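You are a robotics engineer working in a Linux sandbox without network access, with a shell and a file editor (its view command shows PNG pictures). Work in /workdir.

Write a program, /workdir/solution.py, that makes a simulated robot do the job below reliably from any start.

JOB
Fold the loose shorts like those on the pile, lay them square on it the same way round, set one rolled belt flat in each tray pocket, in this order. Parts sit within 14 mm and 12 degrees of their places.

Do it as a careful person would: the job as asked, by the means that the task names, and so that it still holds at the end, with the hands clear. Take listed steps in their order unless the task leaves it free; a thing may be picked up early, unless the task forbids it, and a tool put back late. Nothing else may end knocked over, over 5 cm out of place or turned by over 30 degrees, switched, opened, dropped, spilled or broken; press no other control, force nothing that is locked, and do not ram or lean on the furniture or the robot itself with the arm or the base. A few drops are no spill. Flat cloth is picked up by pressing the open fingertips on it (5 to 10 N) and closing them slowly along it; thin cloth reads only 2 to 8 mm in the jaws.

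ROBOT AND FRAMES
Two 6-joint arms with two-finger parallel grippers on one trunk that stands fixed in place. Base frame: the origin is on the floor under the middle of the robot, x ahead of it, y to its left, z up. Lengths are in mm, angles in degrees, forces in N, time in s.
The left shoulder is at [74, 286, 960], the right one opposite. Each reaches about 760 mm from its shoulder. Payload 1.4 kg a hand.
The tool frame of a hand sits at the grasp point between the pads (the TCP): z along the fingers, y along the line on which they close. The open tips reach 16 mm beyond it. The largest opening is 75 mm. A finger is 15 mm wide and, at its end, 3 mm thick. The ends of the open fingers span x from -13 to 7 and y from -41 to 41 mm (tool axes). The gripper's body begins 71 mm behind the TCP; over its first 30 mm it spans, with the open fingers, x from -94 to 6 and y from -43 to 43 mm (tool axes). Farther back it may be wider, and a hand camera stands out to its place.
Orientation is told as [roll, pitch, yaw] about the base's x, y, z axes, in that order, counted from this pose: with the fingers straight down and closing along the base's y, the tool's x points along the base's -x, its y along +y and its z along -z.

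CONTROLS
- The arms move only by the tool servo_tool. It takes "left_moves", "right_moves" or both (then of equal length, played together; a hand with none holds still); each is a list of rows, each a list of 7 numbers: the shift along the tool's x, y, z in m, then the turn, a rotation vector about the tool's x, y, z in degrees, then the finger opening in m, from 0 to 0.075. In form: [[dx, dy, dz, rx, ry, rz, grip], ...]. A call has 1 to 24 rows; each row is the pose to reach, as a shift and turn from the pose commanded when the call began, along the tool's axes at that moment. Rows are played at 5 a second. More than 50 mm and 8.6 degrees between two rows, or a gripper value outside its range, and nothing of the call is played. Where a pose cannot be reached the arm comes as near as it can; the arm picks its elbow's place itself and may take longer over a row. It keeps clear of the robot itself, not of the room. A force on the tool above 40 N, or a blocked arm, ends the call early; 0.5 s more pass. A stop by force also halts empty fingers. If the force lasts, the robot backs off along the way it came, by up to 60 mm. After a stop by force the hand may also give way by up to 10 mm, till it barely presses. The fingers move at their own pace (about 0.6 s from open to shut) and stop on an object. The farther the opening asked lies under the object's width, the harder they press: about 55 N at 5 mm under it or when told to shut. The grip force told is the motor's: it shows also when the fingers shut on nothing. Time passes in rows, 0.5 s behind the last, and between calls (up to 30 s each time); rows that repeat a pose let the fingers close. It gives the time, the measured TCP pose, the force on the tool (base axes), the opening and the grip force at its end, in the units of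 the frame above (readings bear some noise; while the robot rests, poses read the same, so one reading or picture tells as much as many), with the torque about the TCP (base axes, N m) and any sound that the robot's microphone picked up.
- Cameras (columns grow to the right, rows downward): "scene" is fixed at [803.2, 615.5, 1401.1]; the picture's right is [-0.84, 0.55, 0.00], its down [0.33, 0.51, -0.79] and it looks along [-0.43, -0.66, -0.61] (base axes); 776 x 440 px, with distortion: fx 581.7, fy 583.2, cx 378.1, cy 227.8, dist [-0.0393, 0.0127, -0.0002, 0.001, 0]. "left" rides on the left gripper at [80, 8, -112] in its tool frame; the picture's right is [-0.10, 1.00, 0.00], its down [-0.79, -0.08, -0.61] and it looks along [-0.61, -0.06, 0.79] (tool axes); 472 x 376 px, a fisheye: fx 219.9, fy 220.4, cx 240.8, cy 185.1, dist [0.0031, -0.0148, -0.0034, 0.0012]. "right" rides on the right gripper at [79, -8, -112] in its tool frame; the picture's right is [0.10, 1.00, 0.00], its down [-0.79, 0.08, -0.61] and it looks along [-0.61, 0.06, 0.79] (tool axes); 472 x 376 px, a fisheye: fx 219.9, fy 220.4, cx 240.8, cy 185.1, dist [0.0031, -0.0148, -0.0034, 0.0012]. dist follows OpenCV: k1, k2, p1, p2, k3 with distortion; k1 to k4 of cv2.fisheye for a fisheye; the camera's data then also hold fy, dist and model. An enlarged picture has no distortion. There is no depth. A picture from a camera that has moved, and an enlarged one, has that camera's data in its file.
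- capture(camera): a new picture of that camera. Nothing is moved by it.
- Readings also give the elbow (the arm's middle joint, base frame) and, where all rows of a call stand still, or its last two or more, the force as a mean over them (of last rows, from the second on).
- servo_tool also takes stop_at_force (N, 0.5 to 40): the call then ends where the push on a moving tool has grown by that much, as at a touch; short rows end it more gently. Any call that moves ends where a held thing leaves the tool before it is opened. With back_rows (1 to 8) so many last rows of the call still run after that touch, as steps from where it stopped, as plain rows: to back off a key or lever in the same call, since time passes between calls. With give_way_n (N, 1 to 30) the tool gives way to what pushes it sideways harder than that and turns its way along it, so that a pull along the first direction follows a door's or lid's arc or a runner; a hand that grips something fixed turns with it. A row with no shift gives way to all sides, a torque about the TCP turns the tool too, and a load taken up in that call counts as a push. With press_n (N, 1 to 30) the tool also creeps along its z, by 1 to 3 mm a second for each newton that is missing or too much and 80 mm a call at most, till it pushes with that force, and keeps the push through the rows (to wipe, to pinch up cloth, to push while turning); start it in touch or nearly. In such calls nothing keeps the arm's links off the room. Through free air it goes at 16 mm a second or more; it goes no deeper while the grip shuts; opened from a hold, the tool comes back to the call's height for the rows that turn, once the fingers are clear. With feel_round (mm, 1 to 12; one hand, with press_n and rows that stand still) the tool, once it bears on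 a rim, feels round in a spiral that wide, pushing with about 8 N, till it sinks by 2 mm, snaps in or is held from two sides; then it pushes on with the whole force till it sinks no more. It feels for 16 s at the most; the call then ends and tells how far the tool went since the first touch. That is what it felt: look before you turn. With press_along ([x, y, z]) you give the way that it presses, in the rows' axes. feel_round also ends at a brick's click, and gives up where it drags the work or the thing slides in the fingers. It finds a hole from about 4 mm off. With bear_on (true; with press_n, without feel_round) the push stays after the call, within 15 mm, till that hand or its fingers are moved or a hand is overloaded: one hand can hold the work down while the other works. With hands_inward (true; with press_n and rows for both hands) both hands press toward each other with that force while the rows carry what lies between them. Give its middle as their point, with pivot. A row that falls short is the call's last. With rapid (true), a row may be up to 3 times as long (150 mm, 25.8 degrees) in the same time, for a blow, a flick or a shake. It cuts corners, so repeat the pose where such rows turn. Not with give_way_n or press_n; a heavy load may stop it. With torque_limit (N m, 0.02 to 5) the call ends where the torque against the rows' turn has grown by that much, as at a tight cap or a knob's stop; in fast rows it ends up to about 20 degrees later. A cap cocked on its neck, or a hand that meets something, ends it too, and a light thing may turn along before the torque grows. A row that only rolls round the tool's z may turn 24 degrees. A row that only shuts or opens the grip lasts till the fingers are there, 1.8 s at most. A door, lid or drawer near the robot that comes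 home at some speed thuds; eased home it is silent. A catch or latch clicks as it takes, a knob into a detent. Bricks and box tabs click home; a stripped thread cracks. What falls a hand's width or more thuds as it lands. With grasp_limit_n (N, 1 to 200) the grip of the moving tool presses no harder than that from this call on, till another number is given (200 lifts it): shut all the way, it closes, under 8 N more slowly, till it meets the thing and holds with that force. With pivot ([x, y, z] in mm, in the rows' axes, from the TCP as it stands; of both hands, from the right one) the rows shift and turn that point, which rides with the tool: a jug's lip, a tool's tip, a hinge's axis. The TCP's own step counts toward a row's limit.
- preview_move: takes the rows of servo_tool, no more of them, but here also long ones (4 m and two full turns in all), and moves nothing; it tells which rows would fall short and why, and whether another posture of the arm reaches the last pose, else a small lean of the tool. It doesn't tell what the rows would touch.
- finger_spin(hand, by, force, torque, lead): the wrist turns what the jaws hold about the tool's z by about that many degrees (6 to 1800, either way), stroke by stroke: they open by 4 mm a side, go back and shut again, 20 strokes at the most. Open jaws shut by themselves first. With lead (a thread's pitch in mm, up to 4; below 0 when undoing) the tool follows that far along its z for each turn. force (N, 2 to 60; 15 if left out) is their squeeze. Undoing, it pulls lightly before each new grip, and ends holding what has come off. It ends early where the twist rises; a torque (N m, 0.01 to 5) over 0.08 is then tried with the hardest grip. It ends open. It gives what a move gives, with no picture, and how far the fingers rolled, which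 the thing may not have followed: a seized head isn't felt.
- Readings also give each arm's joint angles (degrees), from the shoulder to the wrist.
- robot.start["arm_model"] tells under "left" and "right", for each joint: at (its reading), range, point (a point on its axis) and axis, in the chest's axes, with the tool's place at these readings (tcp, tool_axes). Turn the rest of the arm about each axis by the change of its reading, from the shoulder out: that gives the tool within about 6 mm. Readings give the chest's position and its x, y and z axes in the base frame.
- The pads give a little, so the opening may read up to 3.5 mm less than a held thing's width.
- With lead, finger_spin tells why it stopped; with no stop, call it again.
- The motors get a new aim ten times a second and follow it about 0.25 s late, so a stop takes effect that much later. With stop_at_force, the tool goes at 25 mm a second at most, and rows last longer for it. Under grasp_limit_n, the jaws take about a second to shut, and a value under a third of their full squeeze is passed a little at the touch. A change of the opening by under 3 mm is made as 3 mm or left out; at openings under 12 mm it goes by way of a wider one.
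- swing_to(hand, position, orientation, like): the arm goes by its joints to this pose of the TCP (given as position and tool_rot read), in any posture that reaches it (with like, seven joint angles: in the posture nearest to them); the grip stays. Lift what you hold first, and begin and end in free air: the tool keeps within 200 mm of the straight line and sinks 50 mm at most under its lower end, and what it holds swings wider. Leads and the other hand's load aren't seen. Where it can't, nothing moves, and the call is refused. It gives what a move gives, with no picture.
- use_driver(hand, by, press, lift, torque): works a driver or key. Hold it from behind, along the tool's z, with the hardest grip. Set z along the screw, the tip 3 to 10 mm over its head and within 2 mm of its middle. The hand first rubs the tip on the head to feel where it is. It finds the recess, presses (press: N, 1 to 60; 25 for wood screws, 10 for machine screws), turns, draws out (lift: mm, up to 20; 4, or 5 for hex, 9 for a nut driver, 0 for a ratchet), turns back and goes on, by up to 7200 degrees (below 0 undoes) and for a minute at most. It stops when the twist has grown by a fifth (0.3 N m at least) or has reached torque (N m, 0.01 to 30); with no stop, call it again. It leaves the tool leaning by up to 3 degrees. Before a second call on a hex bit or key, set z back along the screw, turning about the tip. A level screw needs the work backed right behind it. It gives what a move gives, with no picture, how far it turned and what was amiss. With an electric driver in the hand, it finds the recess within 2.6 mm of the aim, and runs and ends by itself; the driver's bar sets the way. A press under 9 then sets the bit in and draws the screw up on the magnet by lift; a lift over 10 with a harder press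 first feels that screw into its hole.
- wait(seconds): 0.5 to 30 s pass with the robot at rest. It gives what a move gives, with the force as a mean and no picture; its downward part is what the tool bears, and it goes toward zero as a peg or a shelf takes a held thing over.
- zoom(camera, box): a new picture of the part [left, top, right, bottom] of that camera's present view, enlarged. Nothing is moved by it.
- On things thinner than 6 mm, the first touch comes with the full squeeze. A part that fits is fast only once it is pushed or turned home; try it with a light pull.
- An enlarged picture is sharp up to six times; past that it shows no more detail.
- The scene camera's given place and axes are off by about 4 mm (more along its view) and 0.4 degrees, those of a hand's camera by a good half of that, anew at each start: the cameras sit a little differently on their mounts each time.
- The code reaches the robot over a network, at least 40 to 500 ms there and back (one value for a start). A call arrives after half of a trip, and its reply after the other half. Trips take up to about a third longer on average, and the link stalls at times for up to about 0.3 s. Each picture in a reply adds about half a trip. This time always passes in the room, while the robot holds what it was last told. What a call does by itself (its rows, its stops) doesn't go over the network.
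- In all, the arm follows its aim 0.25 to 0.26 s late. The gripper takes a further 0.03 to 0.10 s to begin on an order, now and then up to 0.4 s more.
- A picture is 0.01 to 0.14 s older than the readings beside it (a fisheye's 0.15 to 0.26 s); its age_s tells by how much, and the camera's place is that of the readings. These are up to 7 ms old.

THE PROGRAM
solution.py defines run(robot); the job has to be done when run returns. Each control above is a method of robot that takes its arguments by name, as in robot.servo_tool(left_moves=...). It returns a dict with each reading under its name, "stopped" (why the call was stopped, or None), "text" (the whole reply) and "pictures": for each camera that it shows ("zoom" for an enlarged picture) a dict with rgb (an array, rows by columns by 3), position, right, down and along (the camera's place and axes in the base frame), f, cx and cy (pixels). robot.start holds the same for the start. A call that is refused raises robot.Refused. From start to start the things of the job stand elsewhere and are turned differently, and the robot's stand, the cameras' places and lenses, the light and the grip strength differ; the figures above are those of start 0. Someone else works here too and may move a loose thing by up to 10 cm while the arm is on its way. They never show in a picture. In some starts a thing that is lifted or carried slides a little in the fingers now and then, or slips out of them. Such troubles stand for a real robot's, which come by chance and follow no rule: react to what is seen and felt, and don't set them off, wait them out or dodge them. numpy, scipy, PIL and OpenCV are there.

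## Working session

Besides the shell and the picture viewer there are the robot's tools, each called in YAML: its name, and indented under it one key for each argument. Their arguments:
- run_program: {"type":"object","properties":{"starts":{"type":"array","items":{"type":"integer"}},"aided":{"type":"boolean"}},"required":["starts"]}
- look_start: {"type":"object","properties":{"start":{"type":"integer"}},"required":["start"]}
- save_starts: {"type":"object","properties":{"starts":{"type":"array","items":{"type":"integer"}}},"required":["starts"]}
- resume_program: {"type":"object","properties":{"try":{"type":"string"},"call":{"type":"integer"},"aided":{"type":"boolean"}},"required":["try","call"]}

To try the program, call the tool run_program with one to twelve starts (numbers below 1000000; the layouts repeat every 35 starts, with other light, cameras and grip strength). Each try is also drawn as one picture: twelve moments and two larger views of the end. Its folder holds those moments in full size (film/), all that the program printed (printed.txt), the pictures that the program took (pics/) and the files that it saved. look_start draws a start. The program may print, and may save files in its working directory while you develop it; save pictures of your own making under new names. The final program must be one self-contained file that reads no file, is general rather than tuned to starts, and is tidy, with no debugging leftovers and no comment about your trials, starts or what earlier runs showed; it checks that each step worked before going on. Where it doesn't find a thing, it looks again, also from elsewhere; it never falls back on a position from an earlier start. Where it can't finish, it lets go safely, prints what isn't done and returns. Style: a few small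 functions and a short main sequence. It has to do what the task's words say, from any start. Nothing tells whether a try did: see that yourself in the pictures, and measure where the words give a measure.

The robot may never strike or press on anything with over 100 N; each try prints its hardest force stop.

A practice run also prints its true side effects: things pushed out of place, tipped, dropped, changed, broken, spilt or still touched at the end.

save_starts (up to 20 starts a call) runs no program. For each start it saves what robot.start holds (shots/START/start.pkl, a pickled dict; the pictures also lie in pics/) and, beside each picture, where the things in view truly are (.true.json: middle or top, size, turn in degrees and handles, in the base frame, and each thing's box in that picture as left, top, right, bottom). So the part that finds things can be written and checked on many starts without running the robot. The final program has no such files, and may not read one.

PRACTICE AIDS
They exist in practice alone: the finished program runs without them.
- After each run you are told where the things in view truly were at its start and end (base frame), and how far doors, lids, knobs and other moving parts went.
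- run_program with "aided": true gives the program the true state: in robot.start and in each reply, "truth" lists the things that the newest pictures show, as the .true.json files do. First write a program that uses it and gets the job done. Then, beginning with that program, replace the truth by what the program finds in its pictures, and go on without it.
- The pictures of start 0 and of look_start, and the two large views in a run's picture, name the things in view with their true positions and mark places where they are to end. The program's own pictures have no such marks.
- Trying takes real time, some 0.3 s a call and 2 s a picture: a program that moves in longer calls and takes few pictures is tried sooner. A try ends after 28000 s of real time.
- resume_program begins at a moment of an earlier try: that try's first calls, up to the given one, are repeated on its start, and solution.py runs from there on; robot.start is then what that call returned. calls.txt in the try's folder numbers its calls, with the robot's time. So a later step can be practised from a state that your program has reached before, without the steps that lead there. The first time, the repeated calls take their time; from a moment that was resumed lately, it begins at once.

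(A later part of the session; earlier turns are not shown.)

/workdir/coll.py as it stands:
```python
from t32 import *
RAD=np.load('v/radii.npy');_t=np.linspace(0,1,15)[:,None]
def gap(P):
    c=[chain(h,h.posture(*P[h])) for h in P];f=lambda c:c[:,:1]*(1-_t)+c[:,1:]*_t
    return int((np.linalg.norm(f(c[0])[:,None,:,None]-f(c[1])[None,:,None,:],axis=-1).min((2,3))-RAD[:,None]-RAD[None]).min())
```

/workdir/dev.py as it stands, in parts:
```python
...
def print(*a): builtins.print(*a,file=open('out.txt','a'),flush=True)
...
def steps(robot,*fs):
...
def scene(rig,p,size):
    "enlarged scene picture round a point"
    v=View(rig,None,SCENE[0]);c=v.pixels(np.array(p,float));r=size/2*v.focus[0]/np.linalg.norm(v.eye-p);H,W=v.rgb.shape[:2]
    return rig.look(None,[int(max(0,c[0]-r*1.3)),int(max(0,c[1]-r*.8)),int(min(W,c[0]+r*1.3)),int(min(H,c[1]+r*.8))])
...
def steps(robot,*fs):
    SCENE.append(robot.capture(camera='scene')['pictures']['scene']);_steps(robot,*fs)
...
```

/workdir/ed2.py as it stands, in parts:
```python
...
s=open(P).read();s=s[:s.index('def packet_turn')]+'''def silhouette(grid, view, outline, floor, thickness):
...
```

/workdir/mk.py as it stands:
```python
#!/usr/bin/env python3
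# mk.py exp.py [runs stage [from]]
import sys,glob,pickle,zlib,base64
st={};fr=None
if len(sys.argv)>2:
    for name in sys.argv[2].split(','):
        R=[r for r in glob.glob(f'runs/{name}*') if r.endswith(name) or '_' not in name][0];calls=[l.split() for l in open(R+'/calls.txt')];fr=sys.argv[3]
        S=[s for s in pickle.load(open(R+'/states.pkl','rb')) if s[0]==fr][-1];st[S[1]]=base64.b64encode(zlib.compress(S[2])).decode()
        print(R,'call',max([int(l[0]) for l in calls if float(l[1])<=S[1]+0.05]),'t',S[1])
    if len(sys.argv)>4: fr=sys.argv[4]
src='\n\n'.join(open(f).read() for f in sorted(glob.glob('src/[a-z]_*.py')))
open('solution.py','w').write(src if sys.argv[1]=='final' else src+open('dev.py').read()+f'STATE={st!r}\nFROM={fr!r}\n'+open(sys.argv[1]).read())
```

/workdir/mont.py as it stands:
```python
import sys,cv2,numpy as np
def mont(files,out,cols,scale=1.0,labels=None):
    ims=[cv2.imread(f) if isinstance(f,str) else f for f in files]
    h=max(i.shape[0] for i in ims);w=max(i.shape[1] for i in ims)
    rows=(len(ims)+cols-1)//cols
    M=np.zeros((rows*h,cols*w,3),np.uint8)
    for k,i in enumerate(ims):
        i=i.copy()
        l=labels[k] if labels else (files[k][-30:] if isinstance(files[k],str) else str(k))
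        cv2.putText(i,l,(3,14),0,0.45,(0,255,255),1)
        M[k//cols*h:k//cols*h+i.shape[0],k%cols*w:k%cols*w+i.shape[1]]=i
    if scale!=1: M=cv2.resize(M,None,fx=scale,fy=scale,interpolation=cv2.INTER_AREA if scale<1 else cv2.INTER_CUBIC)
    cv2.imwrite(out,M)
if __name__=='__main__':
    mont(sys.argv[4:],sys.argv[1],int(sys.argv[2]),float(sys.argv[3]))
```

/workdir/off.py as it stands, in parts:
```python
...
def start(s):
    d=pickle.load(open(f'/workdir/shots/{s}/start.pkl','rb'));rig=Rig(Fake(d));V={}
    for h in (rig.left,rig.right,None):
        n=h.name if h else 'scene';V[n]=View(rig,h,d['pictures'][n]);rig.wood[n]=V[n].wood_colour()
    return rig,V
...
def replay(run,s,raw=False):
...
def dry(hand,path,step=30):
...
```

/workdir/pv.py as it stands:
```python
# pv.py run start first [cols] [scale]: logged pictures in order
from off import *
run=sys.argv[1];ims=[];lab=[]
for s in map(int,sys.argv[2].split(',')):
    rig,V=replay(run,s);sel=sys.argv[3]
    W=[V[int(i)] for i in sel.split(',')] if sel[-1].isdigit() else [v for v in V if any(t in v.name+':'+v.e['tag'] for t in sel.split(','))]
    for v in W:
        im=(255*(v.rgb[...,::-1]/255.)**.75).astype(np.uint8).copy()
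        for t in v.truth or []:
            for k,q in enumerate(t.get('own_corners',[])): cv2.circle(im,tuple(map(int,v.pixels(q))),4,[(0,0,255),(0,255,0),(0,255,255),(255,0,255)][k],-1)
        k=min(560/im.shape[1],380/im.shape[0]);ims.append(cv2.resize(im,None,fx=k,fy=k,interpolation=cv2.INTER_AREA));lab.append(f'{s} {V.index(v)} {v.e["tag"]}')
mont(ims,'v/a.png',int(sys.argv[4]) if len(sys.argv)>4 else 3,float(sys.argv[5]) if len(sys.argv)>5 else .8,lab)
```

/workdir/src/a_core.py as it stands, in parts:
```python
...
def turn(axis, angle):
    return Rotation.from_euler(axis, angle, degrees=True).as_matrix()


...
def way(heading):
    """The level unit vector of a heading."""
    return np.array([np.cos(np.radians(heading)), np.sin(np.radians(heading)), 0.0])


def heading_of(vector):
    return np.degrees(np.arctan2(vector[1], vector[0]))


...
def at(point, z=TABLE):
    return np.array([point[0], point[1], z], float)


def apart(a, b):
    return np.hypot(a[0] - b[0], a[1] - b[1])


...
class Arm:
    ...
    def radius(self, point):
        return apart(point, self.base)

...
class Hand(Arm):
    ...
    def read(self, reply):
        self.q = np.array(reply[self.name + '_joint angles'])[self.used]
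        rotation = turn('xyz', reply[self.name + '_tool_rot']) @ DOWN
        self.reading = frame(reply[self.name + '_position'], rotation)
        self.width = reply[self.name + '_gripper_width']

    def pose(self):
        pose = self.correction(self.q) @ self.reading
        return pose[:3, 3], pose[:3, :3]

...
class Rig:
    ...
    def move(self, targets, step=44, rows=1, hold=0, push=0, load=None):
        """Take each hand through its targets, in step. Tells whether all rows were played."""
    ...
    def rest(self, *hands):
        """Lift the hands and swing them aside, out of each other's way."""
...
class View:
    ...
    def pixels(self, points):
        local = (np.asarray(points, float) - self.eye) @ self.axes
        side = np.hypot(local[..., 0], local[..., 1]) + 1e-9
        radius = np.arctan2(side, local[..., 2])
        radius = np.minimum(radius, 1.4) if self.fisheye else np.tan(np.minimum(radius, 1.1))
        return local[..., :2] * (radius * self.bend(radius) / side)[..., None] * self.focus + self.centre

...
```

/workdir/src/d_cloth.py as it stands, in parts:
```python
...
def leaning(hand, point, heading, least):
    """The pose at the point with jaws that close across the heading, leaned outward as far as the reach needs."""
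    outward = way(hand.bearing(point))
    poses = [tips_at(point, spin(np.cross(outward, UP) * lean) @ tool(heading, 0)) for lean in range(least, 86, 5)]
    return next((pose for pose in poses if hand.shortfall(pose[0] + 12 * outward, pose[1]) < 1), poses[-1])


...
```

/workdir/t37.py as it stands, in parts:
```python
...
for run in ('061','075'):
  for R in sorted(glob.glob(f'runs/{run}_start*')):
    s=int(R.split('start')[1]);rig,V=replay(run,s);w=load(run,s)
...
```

resume_program:
  try: "078_start0"
  call: 257
  aided: true

```text
start 0: the program ran to its end; ended at 441 s after 39 calls; force stops 0; side effects: none; picture: runs/079_start0/film.png
truly, at the start (base frame, mm): blue work shorts middle [502.0, 260.0, 773.0], its own corners (two of the hem, then the upper outer ends) [[454.0, 252.0, 741.0], [507.0, 150.0, 741.0], [611.0, 182.0, 747.0], [585.0, 304.0, 742.0]], the middle of its top edge [557.0, 205.0, 741.0], 18% lying open; orange tray middle [664.0, -195.0, 751.0], turned 157.0 degrees; rolled belt middle [431.0, -27.0, 758.0], turned 160.0 degrees; rolled belt middle [360.0, -319.0, 758.0], turned 90.0 degrees; rolled belt middle [483.0, -180.0, 758.0], turned -83.0 degrees; rolled belt middle [498.0, -279.0, 758.0], turned -80.0 degrees; clip body middle [370.0, -410.0, 759.0], turned -86.0 degrees; looped wire rope middle [380.0, -715.0, 759.0], turned -90.0 degrees; clip body middle [455.0, -414.0, 759.0], turned -97.0 degrees; rope rest middle [380.0, -700.0, 747.0], turned -90.0 degrees; clip body middle [540.0, -418.0, 759.0], turned -81.0 degrees
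truly, at the end (base frame, mm): blue work shorts middle [503.0, 176.0, 750.0], its own corners (two of the hem, then the upper outer ends) [[370.0, 66.0, 743.0], [310.0, -6.0, 748.0], [740.0, 171.0, 757.0], [682.0, 200.0, 741.0]], the middle of its top edge [700.0, 342.0, 751.0], 47% lying open; orange tray middle [635.0, -282.0, 751.0], turned 180.0 degrees; rolled belt middle [616.0, -534.0, 758.0], turned 100.0 degrees; rolled belt middle [360.0, -319.0, 758.0], turned 90.0 degrees; rolled belt middle [444.0, -339.0, 758.0], turned -116.0 degrees; rolled belt middle [498.0, -279.0, 758.0], turned -80.0 degrees; clip body middle [370.0, -410.0, 759.0], turned -86.0 degrees; clip body middle [455.0, -414.0, 759.0], turned -97.0 degrees; clip body middle [540.0, -418.0, 759.0], turned -81.0 degrees; folded work shorts middle [502.0, 572.0, 764.0], turned -95.0 degrees; folded work shorts middle [493.0, 566.0, 748.0], turned -97.0 degrees; looped wire rope middle [380.0, -715.0, 759.0], turned -90.0 degrees; lot tag middle [615.0, -410.0, 759.0], turned -82.0 degrees; rope rest middle [380.0, -700.0, 747.0], turned -90.0 degrees
```

```bash
cd /workdir; cat runs/079_start0/out.txt; python3 pv.py 079 0 'scene<snap' 4 0.8
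```

```text
== fold_along t 0 real 964
snap [[270, 322, 680], [266, -94, 689], [700, -34, 769], [697, 280, 748], [704, 111, 779]] 787.0 [[675, 113, 765], [319, 100, 771]]
snap [[261, 294, 705], [264, -57, 703], [703, 5, 767], [710, 217, 746], [709, 105, 864]] 864.0 [[682, 111, 850], [324, 106, 843]]
snap [[356, -29, 750], [345, -162, 770], [725, 51, 819], [694, 99, 803], [724, 88, 985]] 1018.0 [[700, 78, 973], [383, -83, 995]]
snap [[386, -132, 839], [405, -276, 868], [730, -11, 894], [693, 32, 875], [728, 36, 1055]] 1109.0 [[707, 24, 1042], [413, -173, 1089]]
snap [[385, -123, 820], [414, -264, 842], [710, -19, 832], [672, 24, 815], [726, 36, 991]] 1089.0 [[704, 24, 979], [419, -170, 1069]]
snap [[372, 18, 776], [359, -122, 787], [691, 74, 780], [655, 120, 766], [714, 124, 942]] 1042.0 [[691, 113, 932], [391, -57, 1022]]
snap [[361, 61, 741], [338, -63, 742], [715, 96, 753], [665, 146, 741], [713, 189, 890]] 957.0 [[688, 181, 880], [371, 24, 938]]
snap [[361, 61, 741], [333, -60, 742], [732, 116, 757], [671, 156, 741], [705, 257, 831]] 871.0 [[679, 250, 821], [353, 108, 853]]
snap [[363, 61, 741], [322, -37, 742], [741, 140, 756], [678, 171, 741], [703, 289, 797]] 812.0 [[677, 283, 788], [339, 164, 794]]
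snap [[370, 67, 744], [310, -5, 749], [740, 175, 756], [682, 200, 741], [698, 324, 783]] 795.0 [[671, 319, 774], [336, 204, 777]]
snap [[370, 66, 743], [310, -6, 748], [740, 171, 757], [682, 200, 741], [700, 342, 751]] 779.0 [[293, 532, 1080], [360, -439, 1077]]
== end t 439.3 real 1185
```

View /workdir/v/a.png

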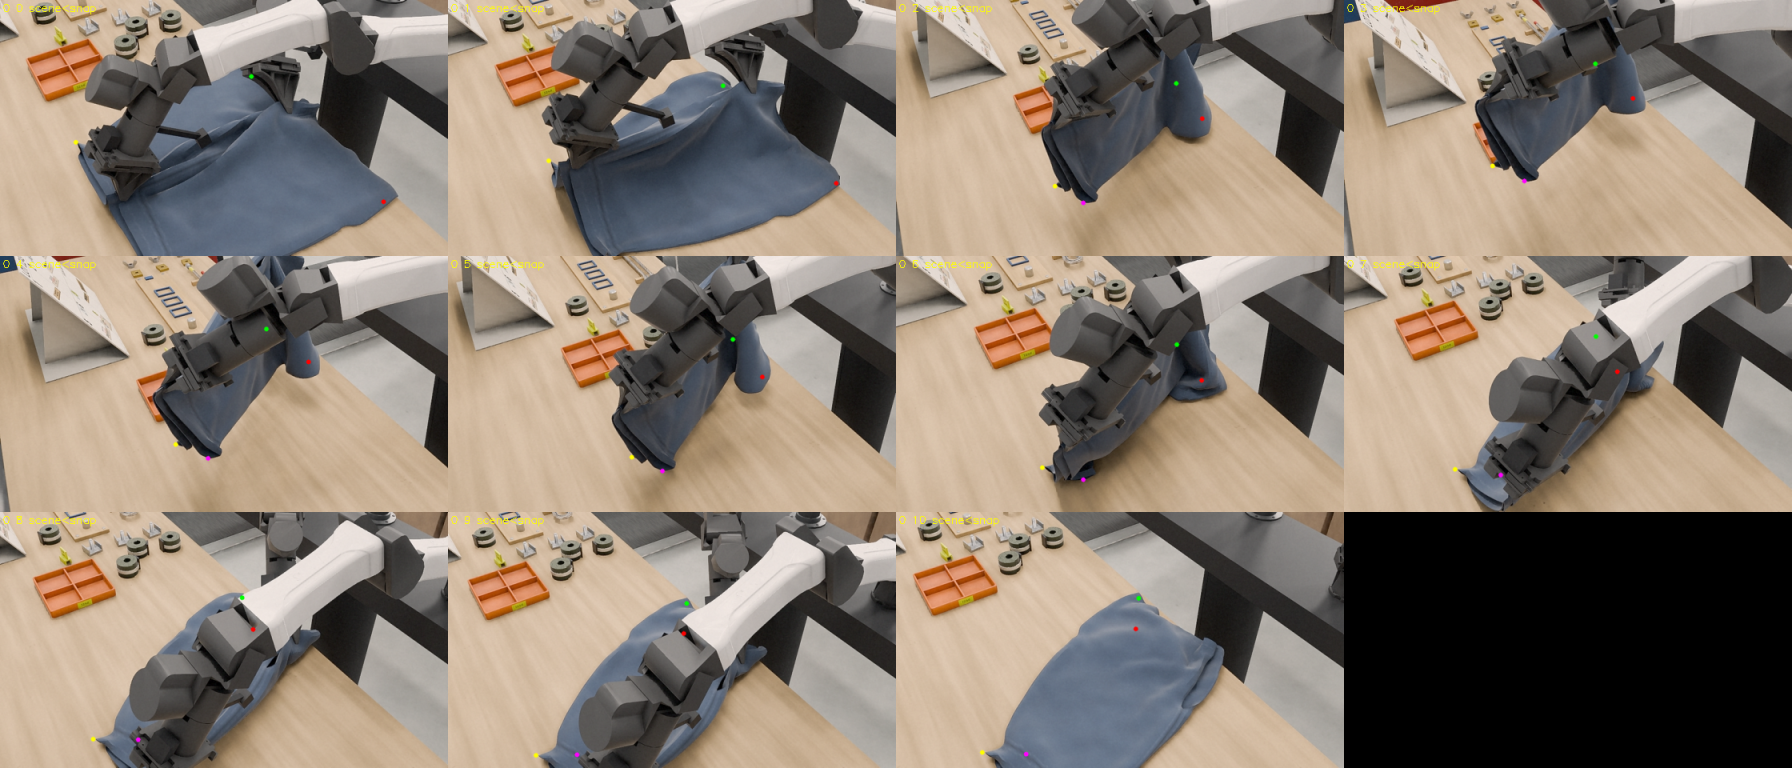

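```bash
cd /workdir; cat > x13.tpl <<'E'
def shorts_truth(*vs):
    for v in vs:
        for t in v.truth or []:
            if 'own_corners' in t: return t
def snap(rig,p,size=620):
    t=shorts_truth(scene(rig,np.array(p,float),size))
    if t: print('snap',np.array(t['own_corners']+[t['neck']]).astype(int).tolist(),t['top_z'],[h.pose()[0].astype(int).tolist() for h in rig.hands])
    return t
VAR=dict(
 A=([(35,-248,960,90,-276,980),(42,-302,1000,119,-366,1050)],[(42,-302,925,119,-366,1005),(30,-213,900,82,-252,965),(10,-70,790,26,-81,810),(5,-35,765,10,-33,770)]),
 B=([(-20,-248,1000,0,-276,980),(-45,-302,1110,-10,-366,1050)],[(-45,-302,1070,-10,-366,1000),(-35,-230,1010,-7,-252,960),(-15,-110,860,-3,-100,825),(-5,-35,775,0,-33,770)]),
 C=([(-20,-248,960,0,-276,980),(-45,-302,1000,-10,-366,1050)],[(-45,-302,925,-10,-366,1005),(-32,-213,900,-7,-252,965),(-10,-70,790,-3,-81,810),(-5,-35,765,0,-33,770)]),
#MORE
)
def fold_paths(rig,span,wy,stations,ey=205,ex=335,heading=18):
    end=at((ex+span*way(heading)[0],wy+ey),0)
    S=[(end+s[:3],end-span*way(heading)+s[3:]) if len(s)==6 else s for s in stations]
    lines=[(top,(gap-top)*span/np.linalg.norm(gap-top)) for top,gap in S]
    return {rig.left:[leaning(rig.left,top,heading_of(-line),25) for top,line in lines],
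            rig.right:[leaning(rig.right,top+line,heading_of(-line),int(np.interp(rig.right.radius(top+line),[250,400],[20,45]))) for top,line in lines]},end
def fold_along(rig, world):
    span=apart(*world.spine)-4;up,down,*k=VAR['@V'];k=k[0] if k else {}
    P=lambda s:fold_paths(rig,span,world.waist[1],s,**k)[0]
    rig.move(P([[at(point,830) for point in world.spine]]+up),step=30,hold=4,load=1.8);snap(rig,(500,world.waist[1]-170,880))
    rig.move(P(down[:2]),step=25,load=1);snap(rig,(500,world.waist[1]-100,840))
    rig.move(P(down[2:]+[(0,0,758,0,0,758)]),step=25,hold=1,load=0)
    rig.move({hand: (None, None, 25) for hand in rig.hands}, hold=1)
    rig.move({hand: (hand.goal[0] + [0, 20 * hand.side, 165 + 35 * hand.side], None) for hand in rig.hands})
    rig.rest(*rig.hands);t=snap(rig,(480,world.waist[1]+50,760))
    print('half @V',((np.array(t['own_corners']+[t['centre']])-t['neck'])@turn('z',18)).astype(int).tolist(),t['lies_open'],t['top_z'])
def run(robot): steps(robot,fold_along)
E
cat > t50.py <<'E'
from off import *
import coll
exec(open('x13.tpl').read().split('def fold_along')[0])
rig,V=start(0)
for v in sys.argv[1]:
  for wy in (0,120,200):
    up,down,*k=VAR[v];k=k[0] if k else {};P=fold_paths(rig,362,wy,[[at((690,wy),830),at((328,wy),830)]]+up+down+[(0,0,758,0,0,758)],**k)[0];L,R=P[rig.left],P[rig.right]
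    dl,dr=dry(rig.left,L),dry(rig.right,R)
    print(v,wy,dl[:2],dr[:2],[coll.gap({coll.H['left']:a,coll.H['right']:b}) for a,b in zip(L,R)],[q[2] for q in dl[2]],[q[2] for q in dr[2]])
E
python3 t50.py ABC; cat > var.sh <<'E'
#!/bin/bash
sed "s/@V/$1/g" ${T:-x13.tpl} > x13.py; ./mk.py x13.py ${2:-078_start0} ${3:-fold_along}
E
chmod +x var.sh; ./var.sh A
```

```text
A 0 (0, 10) (0, 8) [141, 220, 243, 250, 219, 172, 154, 148] [47, 41, 36, 43, 42, 45, 38, 48] [139, 112, 96, 107, 115, 133, 127, 121]
A 120 (0, 5) (0, 5) [92, 206, 227, 224, 185, 114, 102, 94] [49, 49, 50, 40, 43, 41, 48, 51] [116, 114, 96, 107, 113, 109, 99, 90]
A 200 (0, 5) (0, 7) [47, 166, 218, 217, 142, 74, 59, 49] [46, 48, 40, 45, 38, 40, 44, 44] [96, 104, 93, 102, 101, 87, 74, 60]
B 0 (0, 4) (0, 10) [141, 214, 206, 201, 208, 187, 163, 148] [47, 41, 45, 46, 53, 45, 46, 48] [139, 112, 95, 108, 118, 139, 129, 121]
B 120 (0, 4) (0, 7) [92, 190, 212, 209, 194, 134, 112, 94] [49, 41, 52, 53, 51, 46, 54, 51] [116, 114, 94, 107, 119, 118, 101, 90]
B 200 (0, 4) (0, 8) [47, 154, 218, 220, 156, 95, 70, 49] [46, 37, 51, 53, 46, 49, 50, 44] [96, 113, 96, 108, 116, 98, 76, 60]
C 0 (0, 5) (0, 10) [141, 214, 229, 227, 216, 172, 162, 148] [47, 52, 39, 44, 40, 44, 47, 48] [139, 112, 95, 108, 116, 136, 129, 121]
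C 120 (0, 7) (0, 7) [92, 182, 219, 218, 179, 114, 96, 94] [49, 37, 48, 54, 54, 39, 37, 51] [116, 113, 94, 107, 117, 112, 101, 90]
C 200 (0, 8) (0, 8) [47, 159, 204, 189, 140, 73, 68, 49] [46, 52, 49, 39, 49, 38, 51, 44] [96, 113, 96, 107, 112, 90, 76, 60]
runs/078_start0 call 257 t 396.6
```

resume_program:
  try: "078_start0"
  call: 257
  aided: true

```text
start 0: the program ran to its end; ended at 423 s after 17 calls; force stops 0; side effects: none; picture: runs/080_start0/film.png
truly, at the start (base frame, mm): blue work shorts middle [502.0, 260.0, 773.0], its own corners (two of the hem, then the upper outer ends) [[454.0, 252.0, 741.0], [507.0, 150.0, 741.0], [611.0, 182.0, 747.0], [585.0, 304.0, 742.0]], the middle of its top edge [557.0, 205.0, 741.0], 18% lying open; orange tray middle [664.0, -195.0, 751.0], turned 157.0 degrees; rolled belt middle [431.0, -27.0, 758.0], turned 160.0 degrees; rolled belt middle [360.0, -319.0, 758.0], turned 90.0 degrees; rolled belt middle [483.0, -180.0, 758.0], turned -83.0 degrees; rolled belt middle [498.0, -279.0, 758.0], turned -80.0 degrees; clip body middle [370.0, -410.0, 759.0], turned -86.0 degrees; looped wire rope middle [380.0, -715.0, 759.0], turned -90.0 degrees; clip body middle [455.0, -414.0, 759.0], turned -97.0 degrees; rope rest middle [380.0, -700.0, 747.0], turned -90.0 degrees; clip body middle [540.0, -418.0, 759.0], turned -81.0 degrees
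truly, at the end (base frame, mm): blue work shorts middle [502.0, 173.0, 750.0], its own corners (two of the hem, then the upper outer ends) [[344.0, 22.0, 753.0], [312.0, -12.0, 752.0], [735.0, 175.0, 766.0], [684.0, 196.0, 741.0]], the middle of its top edge [696.0, 344.0, 749.0], 45% lying open; orange tray middle [635.0, -282.0, 751.0], turned 180.0 degrees; rolled belt middle [616.0, -534.0, 758.0], turned 100.0 degrees; rolled belt middle [360.0, -319.0, 758.0], turned 90.0 degrees; rolled belt middle [444.0, -339.0, 758.0], turned -116.0 degrees; rolled belt middle [498.0, -279.0, 758.0], turned -80.0 degrees; clip body middle [370.0, -410.0, 759.0], turned -86.0 degrees; clip body middle [455.0, -414.0, 759.0], turned -97.0 degrees; clip body middle [540.0, -418.0, 759.0], turned -81.0 degrees; looped wire rope middle [380.0, -715.0, 759.0], turned -90.0 degrees; lot tag middle [615.0, -410.0, 759.0], turned -82.0 degrees; rope rest middle [380.0, -700.0, 747.0], turned -90.0 degrees
```

```bash
cd /workdir; ./var.sh B
```

```text
runs/078_start0 call 257 t 396.6
```

resume_program:
  try: "078_start0"
  call: 257
  aided: true

```text
start 0: the program ran to its end; ended at 423 s after 17 calls; force stops 0; side effects: none; picture: runs/081_start0/film.png
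truly, at the start (base frame, mm): blue work shorts middle [502.0, 260.0, 773.0], its own corners (two of the hem, then the upper outer ends) [[454.0, 252.0, 741.0], [507.0, 150.0, 741.0], [611.0, 182.0, 747.0], [585.0, 304.0, 742.0]], the middle of its top edge [557.0, 205.0, 741.0], 18% lying open; orange tray middle [664.0, -195.0, 751.0], turned 157.0 degrees; rolled belt middle [431.0, -27.0, 758.0], turned 160.0 degrees; rolled belt middle [360.0, -319.0, 758.0], turned 90.0 degrees; rolled belt middle [483.0, -180.0, 758.0], turned -83.0 degrees; rolled belt middle [498.0, -279.0, 758.0], turned -80.0 degrees; clip body middle [370.0, -410.0, 759.0], turned -86.0 degrees; looped wire rope middle [380.0, -715.0, 759.0], turned -90.0 degrees; clip body middle [455.0, -414.0, 759.0], turned -97.0 degrees; rope rest middle [380.0, -700.0, 747.0], turned -90.0 degrees; clip body middle [540.0, -418.0, 759.0], turned -81.0 degrees
truly, at the end (base frame, mm): blue work shorts middle [496.0, 170.0, 747.0], its own corners (two of the hem, then the upper outer ends) [[286.0, -8.0, 746.0], [302.0, -26.0, 755.0], [733.0, 167.0, 759.0], [689.0, 208.0, 741.0]], the middle of its top edge [694.0, 338.0, 759.0], 49% lying open; orange tray middle [635.0, -282.0, 751.0], turned 180.0 degrees; rolled belt middle [616.0, -534.0, 758.0], turned 100.0 degrees; rolled belt middle [360.0, -319.0, 758.0], turned 90.0 degrees; rolled belt middle [444.0, -339.0, 758.0], turned -116.0 degrees; rolled belt middle [498.0, -279.0, 758.0], turned -80.0 degrees; clip body middle [370.0, -410.0, 759.0], turned -86.0 degrees; clip body middle [455.0, -414.0, 759.0], turned -97.0 degrees; clip body middle [540.0, -418.0, 759.0], turned -81.0 degrees; looped wire rope middle [380.0, -715.0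, 759.0], turned -90.0 degrees; lot tag middle [615.0, -410.0, 759.0], turned -82.0 degrees; rope rest middle [380.0, -700.0, 747.0], turned -90.0 degrees
```

```bash
cd /workdir; ./var.sh C
```

```text
runs/078_start0 call 257 t 396.6
```

resume_program:
  try: "078_start0"
  call: 257
  aided: true

```text
start 0: the program ran to its end; ended at 422 s after 17 calls; force stops 0; side effects: none; picture: runs/082_start0/film.png
truly, at the start (base frame, mm): blue work shorts middle [502.0, 260.0, 773.0], its own corners (two of the hem, then the upper outer ends) [[454.0, 252.0, 741.0], [507.0, 150.0, 741.0], [611.0, 182.0, 747.0], [585.0, 304.0, 742.0]], the middle of its top edge [557.0, 205.0, 741.0], 18% lying open; orange tray middle [664.0, -195.0, 751.0], turned 157.0 degrees; rolled belt middle [431.0, -27.0, 758.0], turned 160.0 degrees; rolled belt middle [360.0, -319.0, 758.0], turned 90.0 degrees; rolled belt middle [483.0, -180.0, 758.0], turned -83.0 degrees; rolled belt middle [498.0, -279.0, 758.0], turned -80.0 degrees; clip body middle [370.0, -410.0, 759.0], turned -86.0 degrees; looped wire rope middle [380.0, -715.0, 759.0], turned -90.0 degrees; clip body middle [455.0, -414.0, 759.0], turned -97.0 degrees; rope rest middle [380.0, -700.0, 747.0], turned -90.0 degrees; clip body middle [540.0, -418.0, 759.0], turned -81.0 degrees
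truly, at the end (base frame, mm): blue work shorts middle [491.0, 177.0, 752.0], its own corners (two of the hem, then the upper outer ends) [[345.0, 18.0, 752.0], [302.0, 1.0, 748.0], [719.0, 166.0, 756.0], [656.0, 201.0, 741.0]], the middle of its top edge [694.0, 340.0, 751.0], 44% lying open; orange tray middle [635.0, -282.0, 751.0], turned 180.0 degrees; rolled belt middle [616.0, -534.0, 758.0], turned 100.0 degrees; rolled belt middle [360.0, -319.0, 758.0], turned 90.0 degrees; rolled belt middle [444.0, -339.0, 758.0], turned -116.0 degrees; rolled belt middle [498.0, -279.0, 758.0], turned -80.0 degrees; clip body middle [370.0, -410.0, 759.0], turned -86.0 degrees; clip body middle [455.0, -414.0, 759.0], turned -97.0 degrees; clip body middle [540.0, -418.0, 759.0], turned -81.0 degrees; looped wire rope middle [380.0, -715.0, 759.0], turned -90.0 degrees; lot tag middle [615.0, -410.0, 759.0], turned -82.0 degrees; rope rest middle [380.0, -700.0, 747.0], turned -90.0 degrees
```

```bash
cd /workdir; cat runs/08[0-2]_start0/out.txt | cut -c1-200; cat > mv.py <<'E'
# mv.py runs tags cols scale
from off import *
ims=[];lab=[]
for run in sys.argv[1].split(','):
  for R in sorted(glob.glob(f'runs/{run}_start*')):
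    rig,V=replay(run,int(R.split('start')[1]))
    for v in [v for v in V if any(t in v.name+':'+v.e['tag'] for t in sys.argv[2].split(','))]:
        im=(255*(v.rgb[...,::-1]/255.)**.75).astype(np.uint8).copy()
        for t in v.truth or []:
            for k,q in enumerate(t.get('own_corners',[])): cv2.circle(im,tuple(map(int,v.pixels(q))),4,[(0,0,255),(0,255,0),(0,255,255),(255,0,255)][k],-1)
        k=min(560/im.shape[1],380/im.shape[0]);ims.append(cv2.resize(im,None,fx=k,fy=k,interpolation=cv2.INTER_AREA));lab.append(R[5:])
mont(ims,'v/a.png',int(sys.argv[3]),float(sys.argv[4]),lab)
E
python3 mv.py 080,081,082 'scene<snap' 3 0.85
```

```text
== fold_along t 0 real 18
snap [[392, -169, 817], [432, -288, 850], [727, -13, 868], [691, 31, 849], [727, 35, 1029]] 1089.0 [[705, 23, 1016], [413, -174, 1069]]
snap [[363, -45, 742], [366, -158, 759], [705, 58, 756], [670, 95, 741], [717, 116, 918]] 1005.0 [[693, 106, 908], [387, -60, 985]]
snap [[344, 22, 753], [312, -12, 752], [735, 175, 766], [684, 196, 741], [696, 344, 749]] 788.0 [[293, 533, 1078], [360, -440, 1077]]
half A [[-434, -197, 4], [-475, -219, 3], [-15, -172, 17], [-57, -137, -8], [-237, -102, 1]] 0.45 788.0
== end t 420.8 real 172
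== fold_along t 0 real 16
snap [[274, -134, 811], [294, -199, 821], [680, 5, 977], [658, 51, 959], [642, 37, 1138]] 1138.0 [[620, 26, 1124], [318, -155, 1067]]
snap [[267, -66, 735], [278, -121, 749], [678, 76, 869], [658, 125, 858], [652, 101, 1037]] 1038.0 [[628, 94, 1025], [308, -53, 974]]
snap [[286, -8, 746], [302, -26, 755], [733, 167, 759], [689, 208, 741], [694, 338, 759]] 769.0 [[293, 533, 1078], [360, -439, 1077]]
half B [[-494, -202, -13], [-485, -225, -4], [-15, -174, 0], [-44, -122, -18], [-240, -98, -12]] 0.49 769.0
== end t 420.4 real 177
== fold_along t 0 real 12
snap [[275, -156, 806], [302, -239, 827], [645, -8, 867], [616, 37, 850], [648, 36, 1032]] 1079.0 [[623, 24, 1023], [317, -156, 1063]]
snap [[294, -80, 745], [296, -136, 753], [648, 54, 761], [616, 93, 743], [660, 117, 922]] 1000.0 [[633, 108, 915], [320, -48, 982]]
snap [[345, 18, 752], [302, 1, 748], [719, 166, 756], [656, 201, 741], [694, 340, 751]] 792.0 [[292, 532, 1079], [359, -439, 1078]]
half C [[-431, -198, 1], [-477, -201, -3], [-29, -173, 5], [-79, -120, -10], [-243, -92, 1]] 0.44 792.0
== end t 420.0 real 139
```

View /workdir/v/a.png

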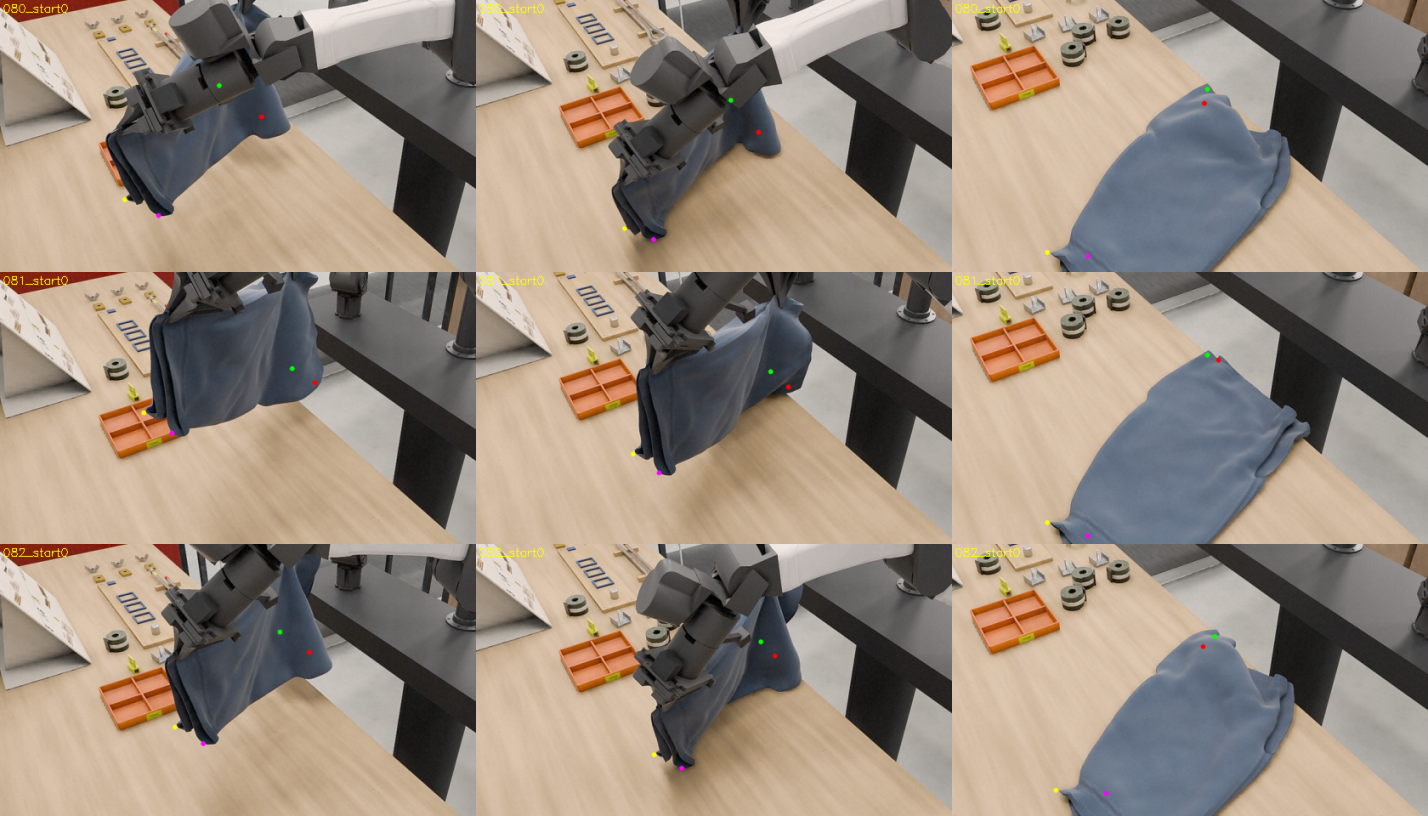

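```bash
cd /workdir; python3 - <<'E'
s=open('x13.tpl').read()
s=s.replace('#MORE',''' D=([(-20,-248,1000,0,-276,980),(-45,-302,1120,-10,-366,1050)],[(-45,-302,1080,-10,-366,1000),(-35,-302,1020,-7,-250,950),(-20,-295,895,-4,-185,885),(-12,-185,858,-3,-110,825),(-5,-70,778,0,-40,772)]),
 E=([(-20,-248,1000,0,-276,980),(-45,-302,1120,-10,-366,1050)],[(-45,-302,1075,-10,-366,995),(-35,-285,985,-7,-260,945),(-10,-245,885,-4,-185,880),(0,-140,845,-3,-100,820),(0,-50,775,0,-33,770)]),
#MORE''')
open('x13.tpl','w').write(s)
E
python3 t50.py DE; ./var.sh D
```

```text
D 0 (0, 6) (0, 10) [141, 214, 202, 200, 170, 157, 175, 155, 148] [47, 41, 41, 42, 49, 41, 53, 39, 48] [139, 112, 94, 109, 121, 134, 140, 132, 121]
D 120 (0, 6) (0, 8) [92, 190, 209, 209, 171, 134, 124, 108, 94] [49, 41, 47, 49, 44, 53, 50, 52, 51] [116, 114, 94, 108, 123, 134, 123, 105, 90]
D 200 (0, 6) (0, 11) [47, 154, 217, 218, 143, 81, 77, 70, 49] [46, 37, 47, 49, 45, 40, 43, 52, 44] [96, 113, 96, 108, 122, 119, 104, 81, 60]
E 0 (0, 5) (0, 10) [141, 214, 202, 200, 189, 177, 173, 153, 148] [47, 41, 41, 44, 38, 43, 45, 39, 48] [139, 112, 94, 110, 122, 134, 139, 129, 121]
E 120 (0, 5) (0, 8) [92, 190, 209, 209, 179, 141, 125, 104, 94] [49, 41, 47, 51, 45, 48, 51, 50, 51] [116, 114, 94, 109, 123, 131, 117, 101, 90]
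E 200 (0, 5) (0, 8) [47, 154, 217, 218, 151, 101, 74, 63, 49] [46, 37, 47, 51, 46, 46, 39, 48, 44] [96, 113, 96, 109, 124, 116, 97, 76, 60]
runs/078_start0 call 257 t 396.6
```

resume_program:
  try: "078_start0"
  call: 257
  aided: true

```text
start 0: the program ran to its end; ended at 423 s after 17 calls; force stops 0; side effects: none; picture: runs/083_start0/film.png
truly, at the start (base frame, mm): blue work shorts middle [502.0, 260.0, 773.0], its own corners (two of the hem, then the upper outer ends) [[454.0, 252.0, 741.0], [507.0, 150.0, 741.0], [611.0, 182.0, 747.0], [585.0, 304.0, 742.0]], the middle of its top edge [557.0, 205.0, 741.0], 18% lying open; orange tray middle [664.0, -195.0, 751.0], turned 157.0 degrees; rolled belt middle [431.0, -27.0, 758.0], turned 160.0 degrees; rolled belt middle [360.0, -319.0, 758.0], turned 90.0 degrees; rolled belt middle [483.0, -180.0, 758.0], turned -83.0 degrees; rolled belt middle [498.0, -279.0, 758.0], turned -80.0 degrees; clip body middle [370.0, -410.0, 759.0], turned -86.0 degrees; looped wire rope middle [380.0, -715.0, 759.0], turned -90.0 degrees; clip body middle [455.0, -414.0, 759.0], turned -97.0 degrees; rope rest middle [380.0, -700.0, 747.0], turned -90.0 degrees; clip body middle [540.0, -418.0, 759.0], turned -81.0 degrees
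truly, at the end (base frame, mm): blue work shorts middle [494.0, 171.0, 747.0], its own corners (two of the hem, then the upper outer ends) [[293.0, -11.0, 741.0], [292.0, -19.0, 760.0], [719.0, 175.0, 791.0], [725.0, 174.0, 751.0]], the middle of its top edge [692.0, 340.0, 756.0], 48% lying open; orange tray middle [635.0, -282.0, 751.0], turned 180.0 degrees; rolled belt middle [616.0, -534.0, 758.0], turned 100.0 degrees; rolled belt middle [360.0, -319.0, 758.0], turned 90.0 degrees; rolled belt middle [444.0, -339.0, 758.0], turned -116.0 degrees; rolled belt middle [498.0, -279.0, 758.0], turned -80.0 degrees; clip body middle [370.0, -410.0, 759.0], turned -86.0 degrees; clip body middle [455.0, -414.0, 759.0], turned -97.0 degrees; clip body middle [540.0, -418.0, 759.0], turned -81.0 degrees; looped wire rope middle [380.0, -715.0, 759.0], turned -90.0 degrees; lot tag middle [615.0, -410.0, 759.0], turned -82.0 degrees; rope rest middle [380.0, -700.0, 747.0], turned -90.0 degrees
```

```bash
cd /workdir; ./var.sh E
```

```text
runs/078_start0 call 257 t 396.6
```

resume_program:
  try: "078_start0"
  call: 257
  aided: true

```text
start 0: the program ran to its end; ended at 423 s after 17 calls; force stops 0; side effects: none; picture: runs/084_start0/film.png
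truly, at the start (base frame, mm): blue work shorts middle [502.0, 260.0, 773.0], its own corners (two of the hem, then the upper outer ends) [[454.0, 252.0, 741.0], [507.0, 150.0, 741.0], [611.0, 182.0, 747.0], [585.0, 304.0, 742.0]], the middle of its top edge [557.0, 205.0, 741.0], 18% lying open; orange tray middle [664.0, -195.0, 751.0], turned 157.0 degrees; rolled belt middle [431.0, -27.0, 758.0], turned 160.0 degrees; rolled belt middle [360.0, -319.0, 758.0], turned 90.0 degrees; rolled belt middle [483.0, -180.0, 758.0], turned -83.0 degrees; rolled belt middle [498.0, -279.0, 758.0], turned -80.0 degrees; clip body middle [370.0, -410.0, 759.0], turned -86.0 degrees; looped wire rope middle [380.0, -715.0, 759.0], turned -90.0 degrees; clip body middle [455.0, -414.0, 759.0], turned -97.0 degrees; rope rest middle [380.0, -700.0, 747.0], turned -90.0 degrees; clip body middle [540.0, -418.0, 759.0], turned -81.0 degrees
truly, at the end (base frame, mm): blue work shorts middle [496.0, 171.0, 747.0], its own corners (two of the hem, then the upper outer ends) [[298.0, -13.0, 741.0], [296.0, -19.0, 760.0], [718.0, 172.0, 793.0], [728.0, 178.0, 754.0]], the middle of its top edge [693.0, 339.0, 757.0], 48% lying open; orange tray middle [635.0, -282.0, 751.0], turned 180.0 degrees; rolled belt middle [616.0, -534.0, 758.0], turned 100.0 degrees; rolled belt middle [360.0, -319.0, 758.0], turned 90.0 degrees; rolled belt middle [444.0, -339.0, 758.0], turned -116.0 degrees; rolled belt middle [498.0, -279.0, 758.0], turned -80.0 degrees; clip body middle [370.0, -410.0, 759.0], turned -86.0 degrees; clip body middle [455.0, -414.0, 759.0], turned -97.0 degrees; clip body middle [540.0, -418.0, 759.0], turned -81.0 degrees; looped wire rope middle [380.0, -715.0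, 759.0], turned -90.0 degrees; lot tag middle [615.0, -410.0, 759.0], turned -82.0 degrees; rope rest middle [380.0, -700.0, 747.0], turned -90.0 degrees
```

```bash
cd /workdir; grep -h '^half\|!!' runs/08[3-4]_start0/out.txt | cut -c1-200; python3 mv.py 083,084 'scene<snap' 3 0.85
```

```text
half D [[-487, -210, -15], [-491, -217, 4], [-25, -165, 35], [-19, -168, -5], [-240, -99, -9]] 0.48 791.0
half E [[-484, -212, -16], [-488, -217, 3], [-27, -166, 36], [-16, -163, -3], [-239, -98, -10]] 0.48 793.0
```

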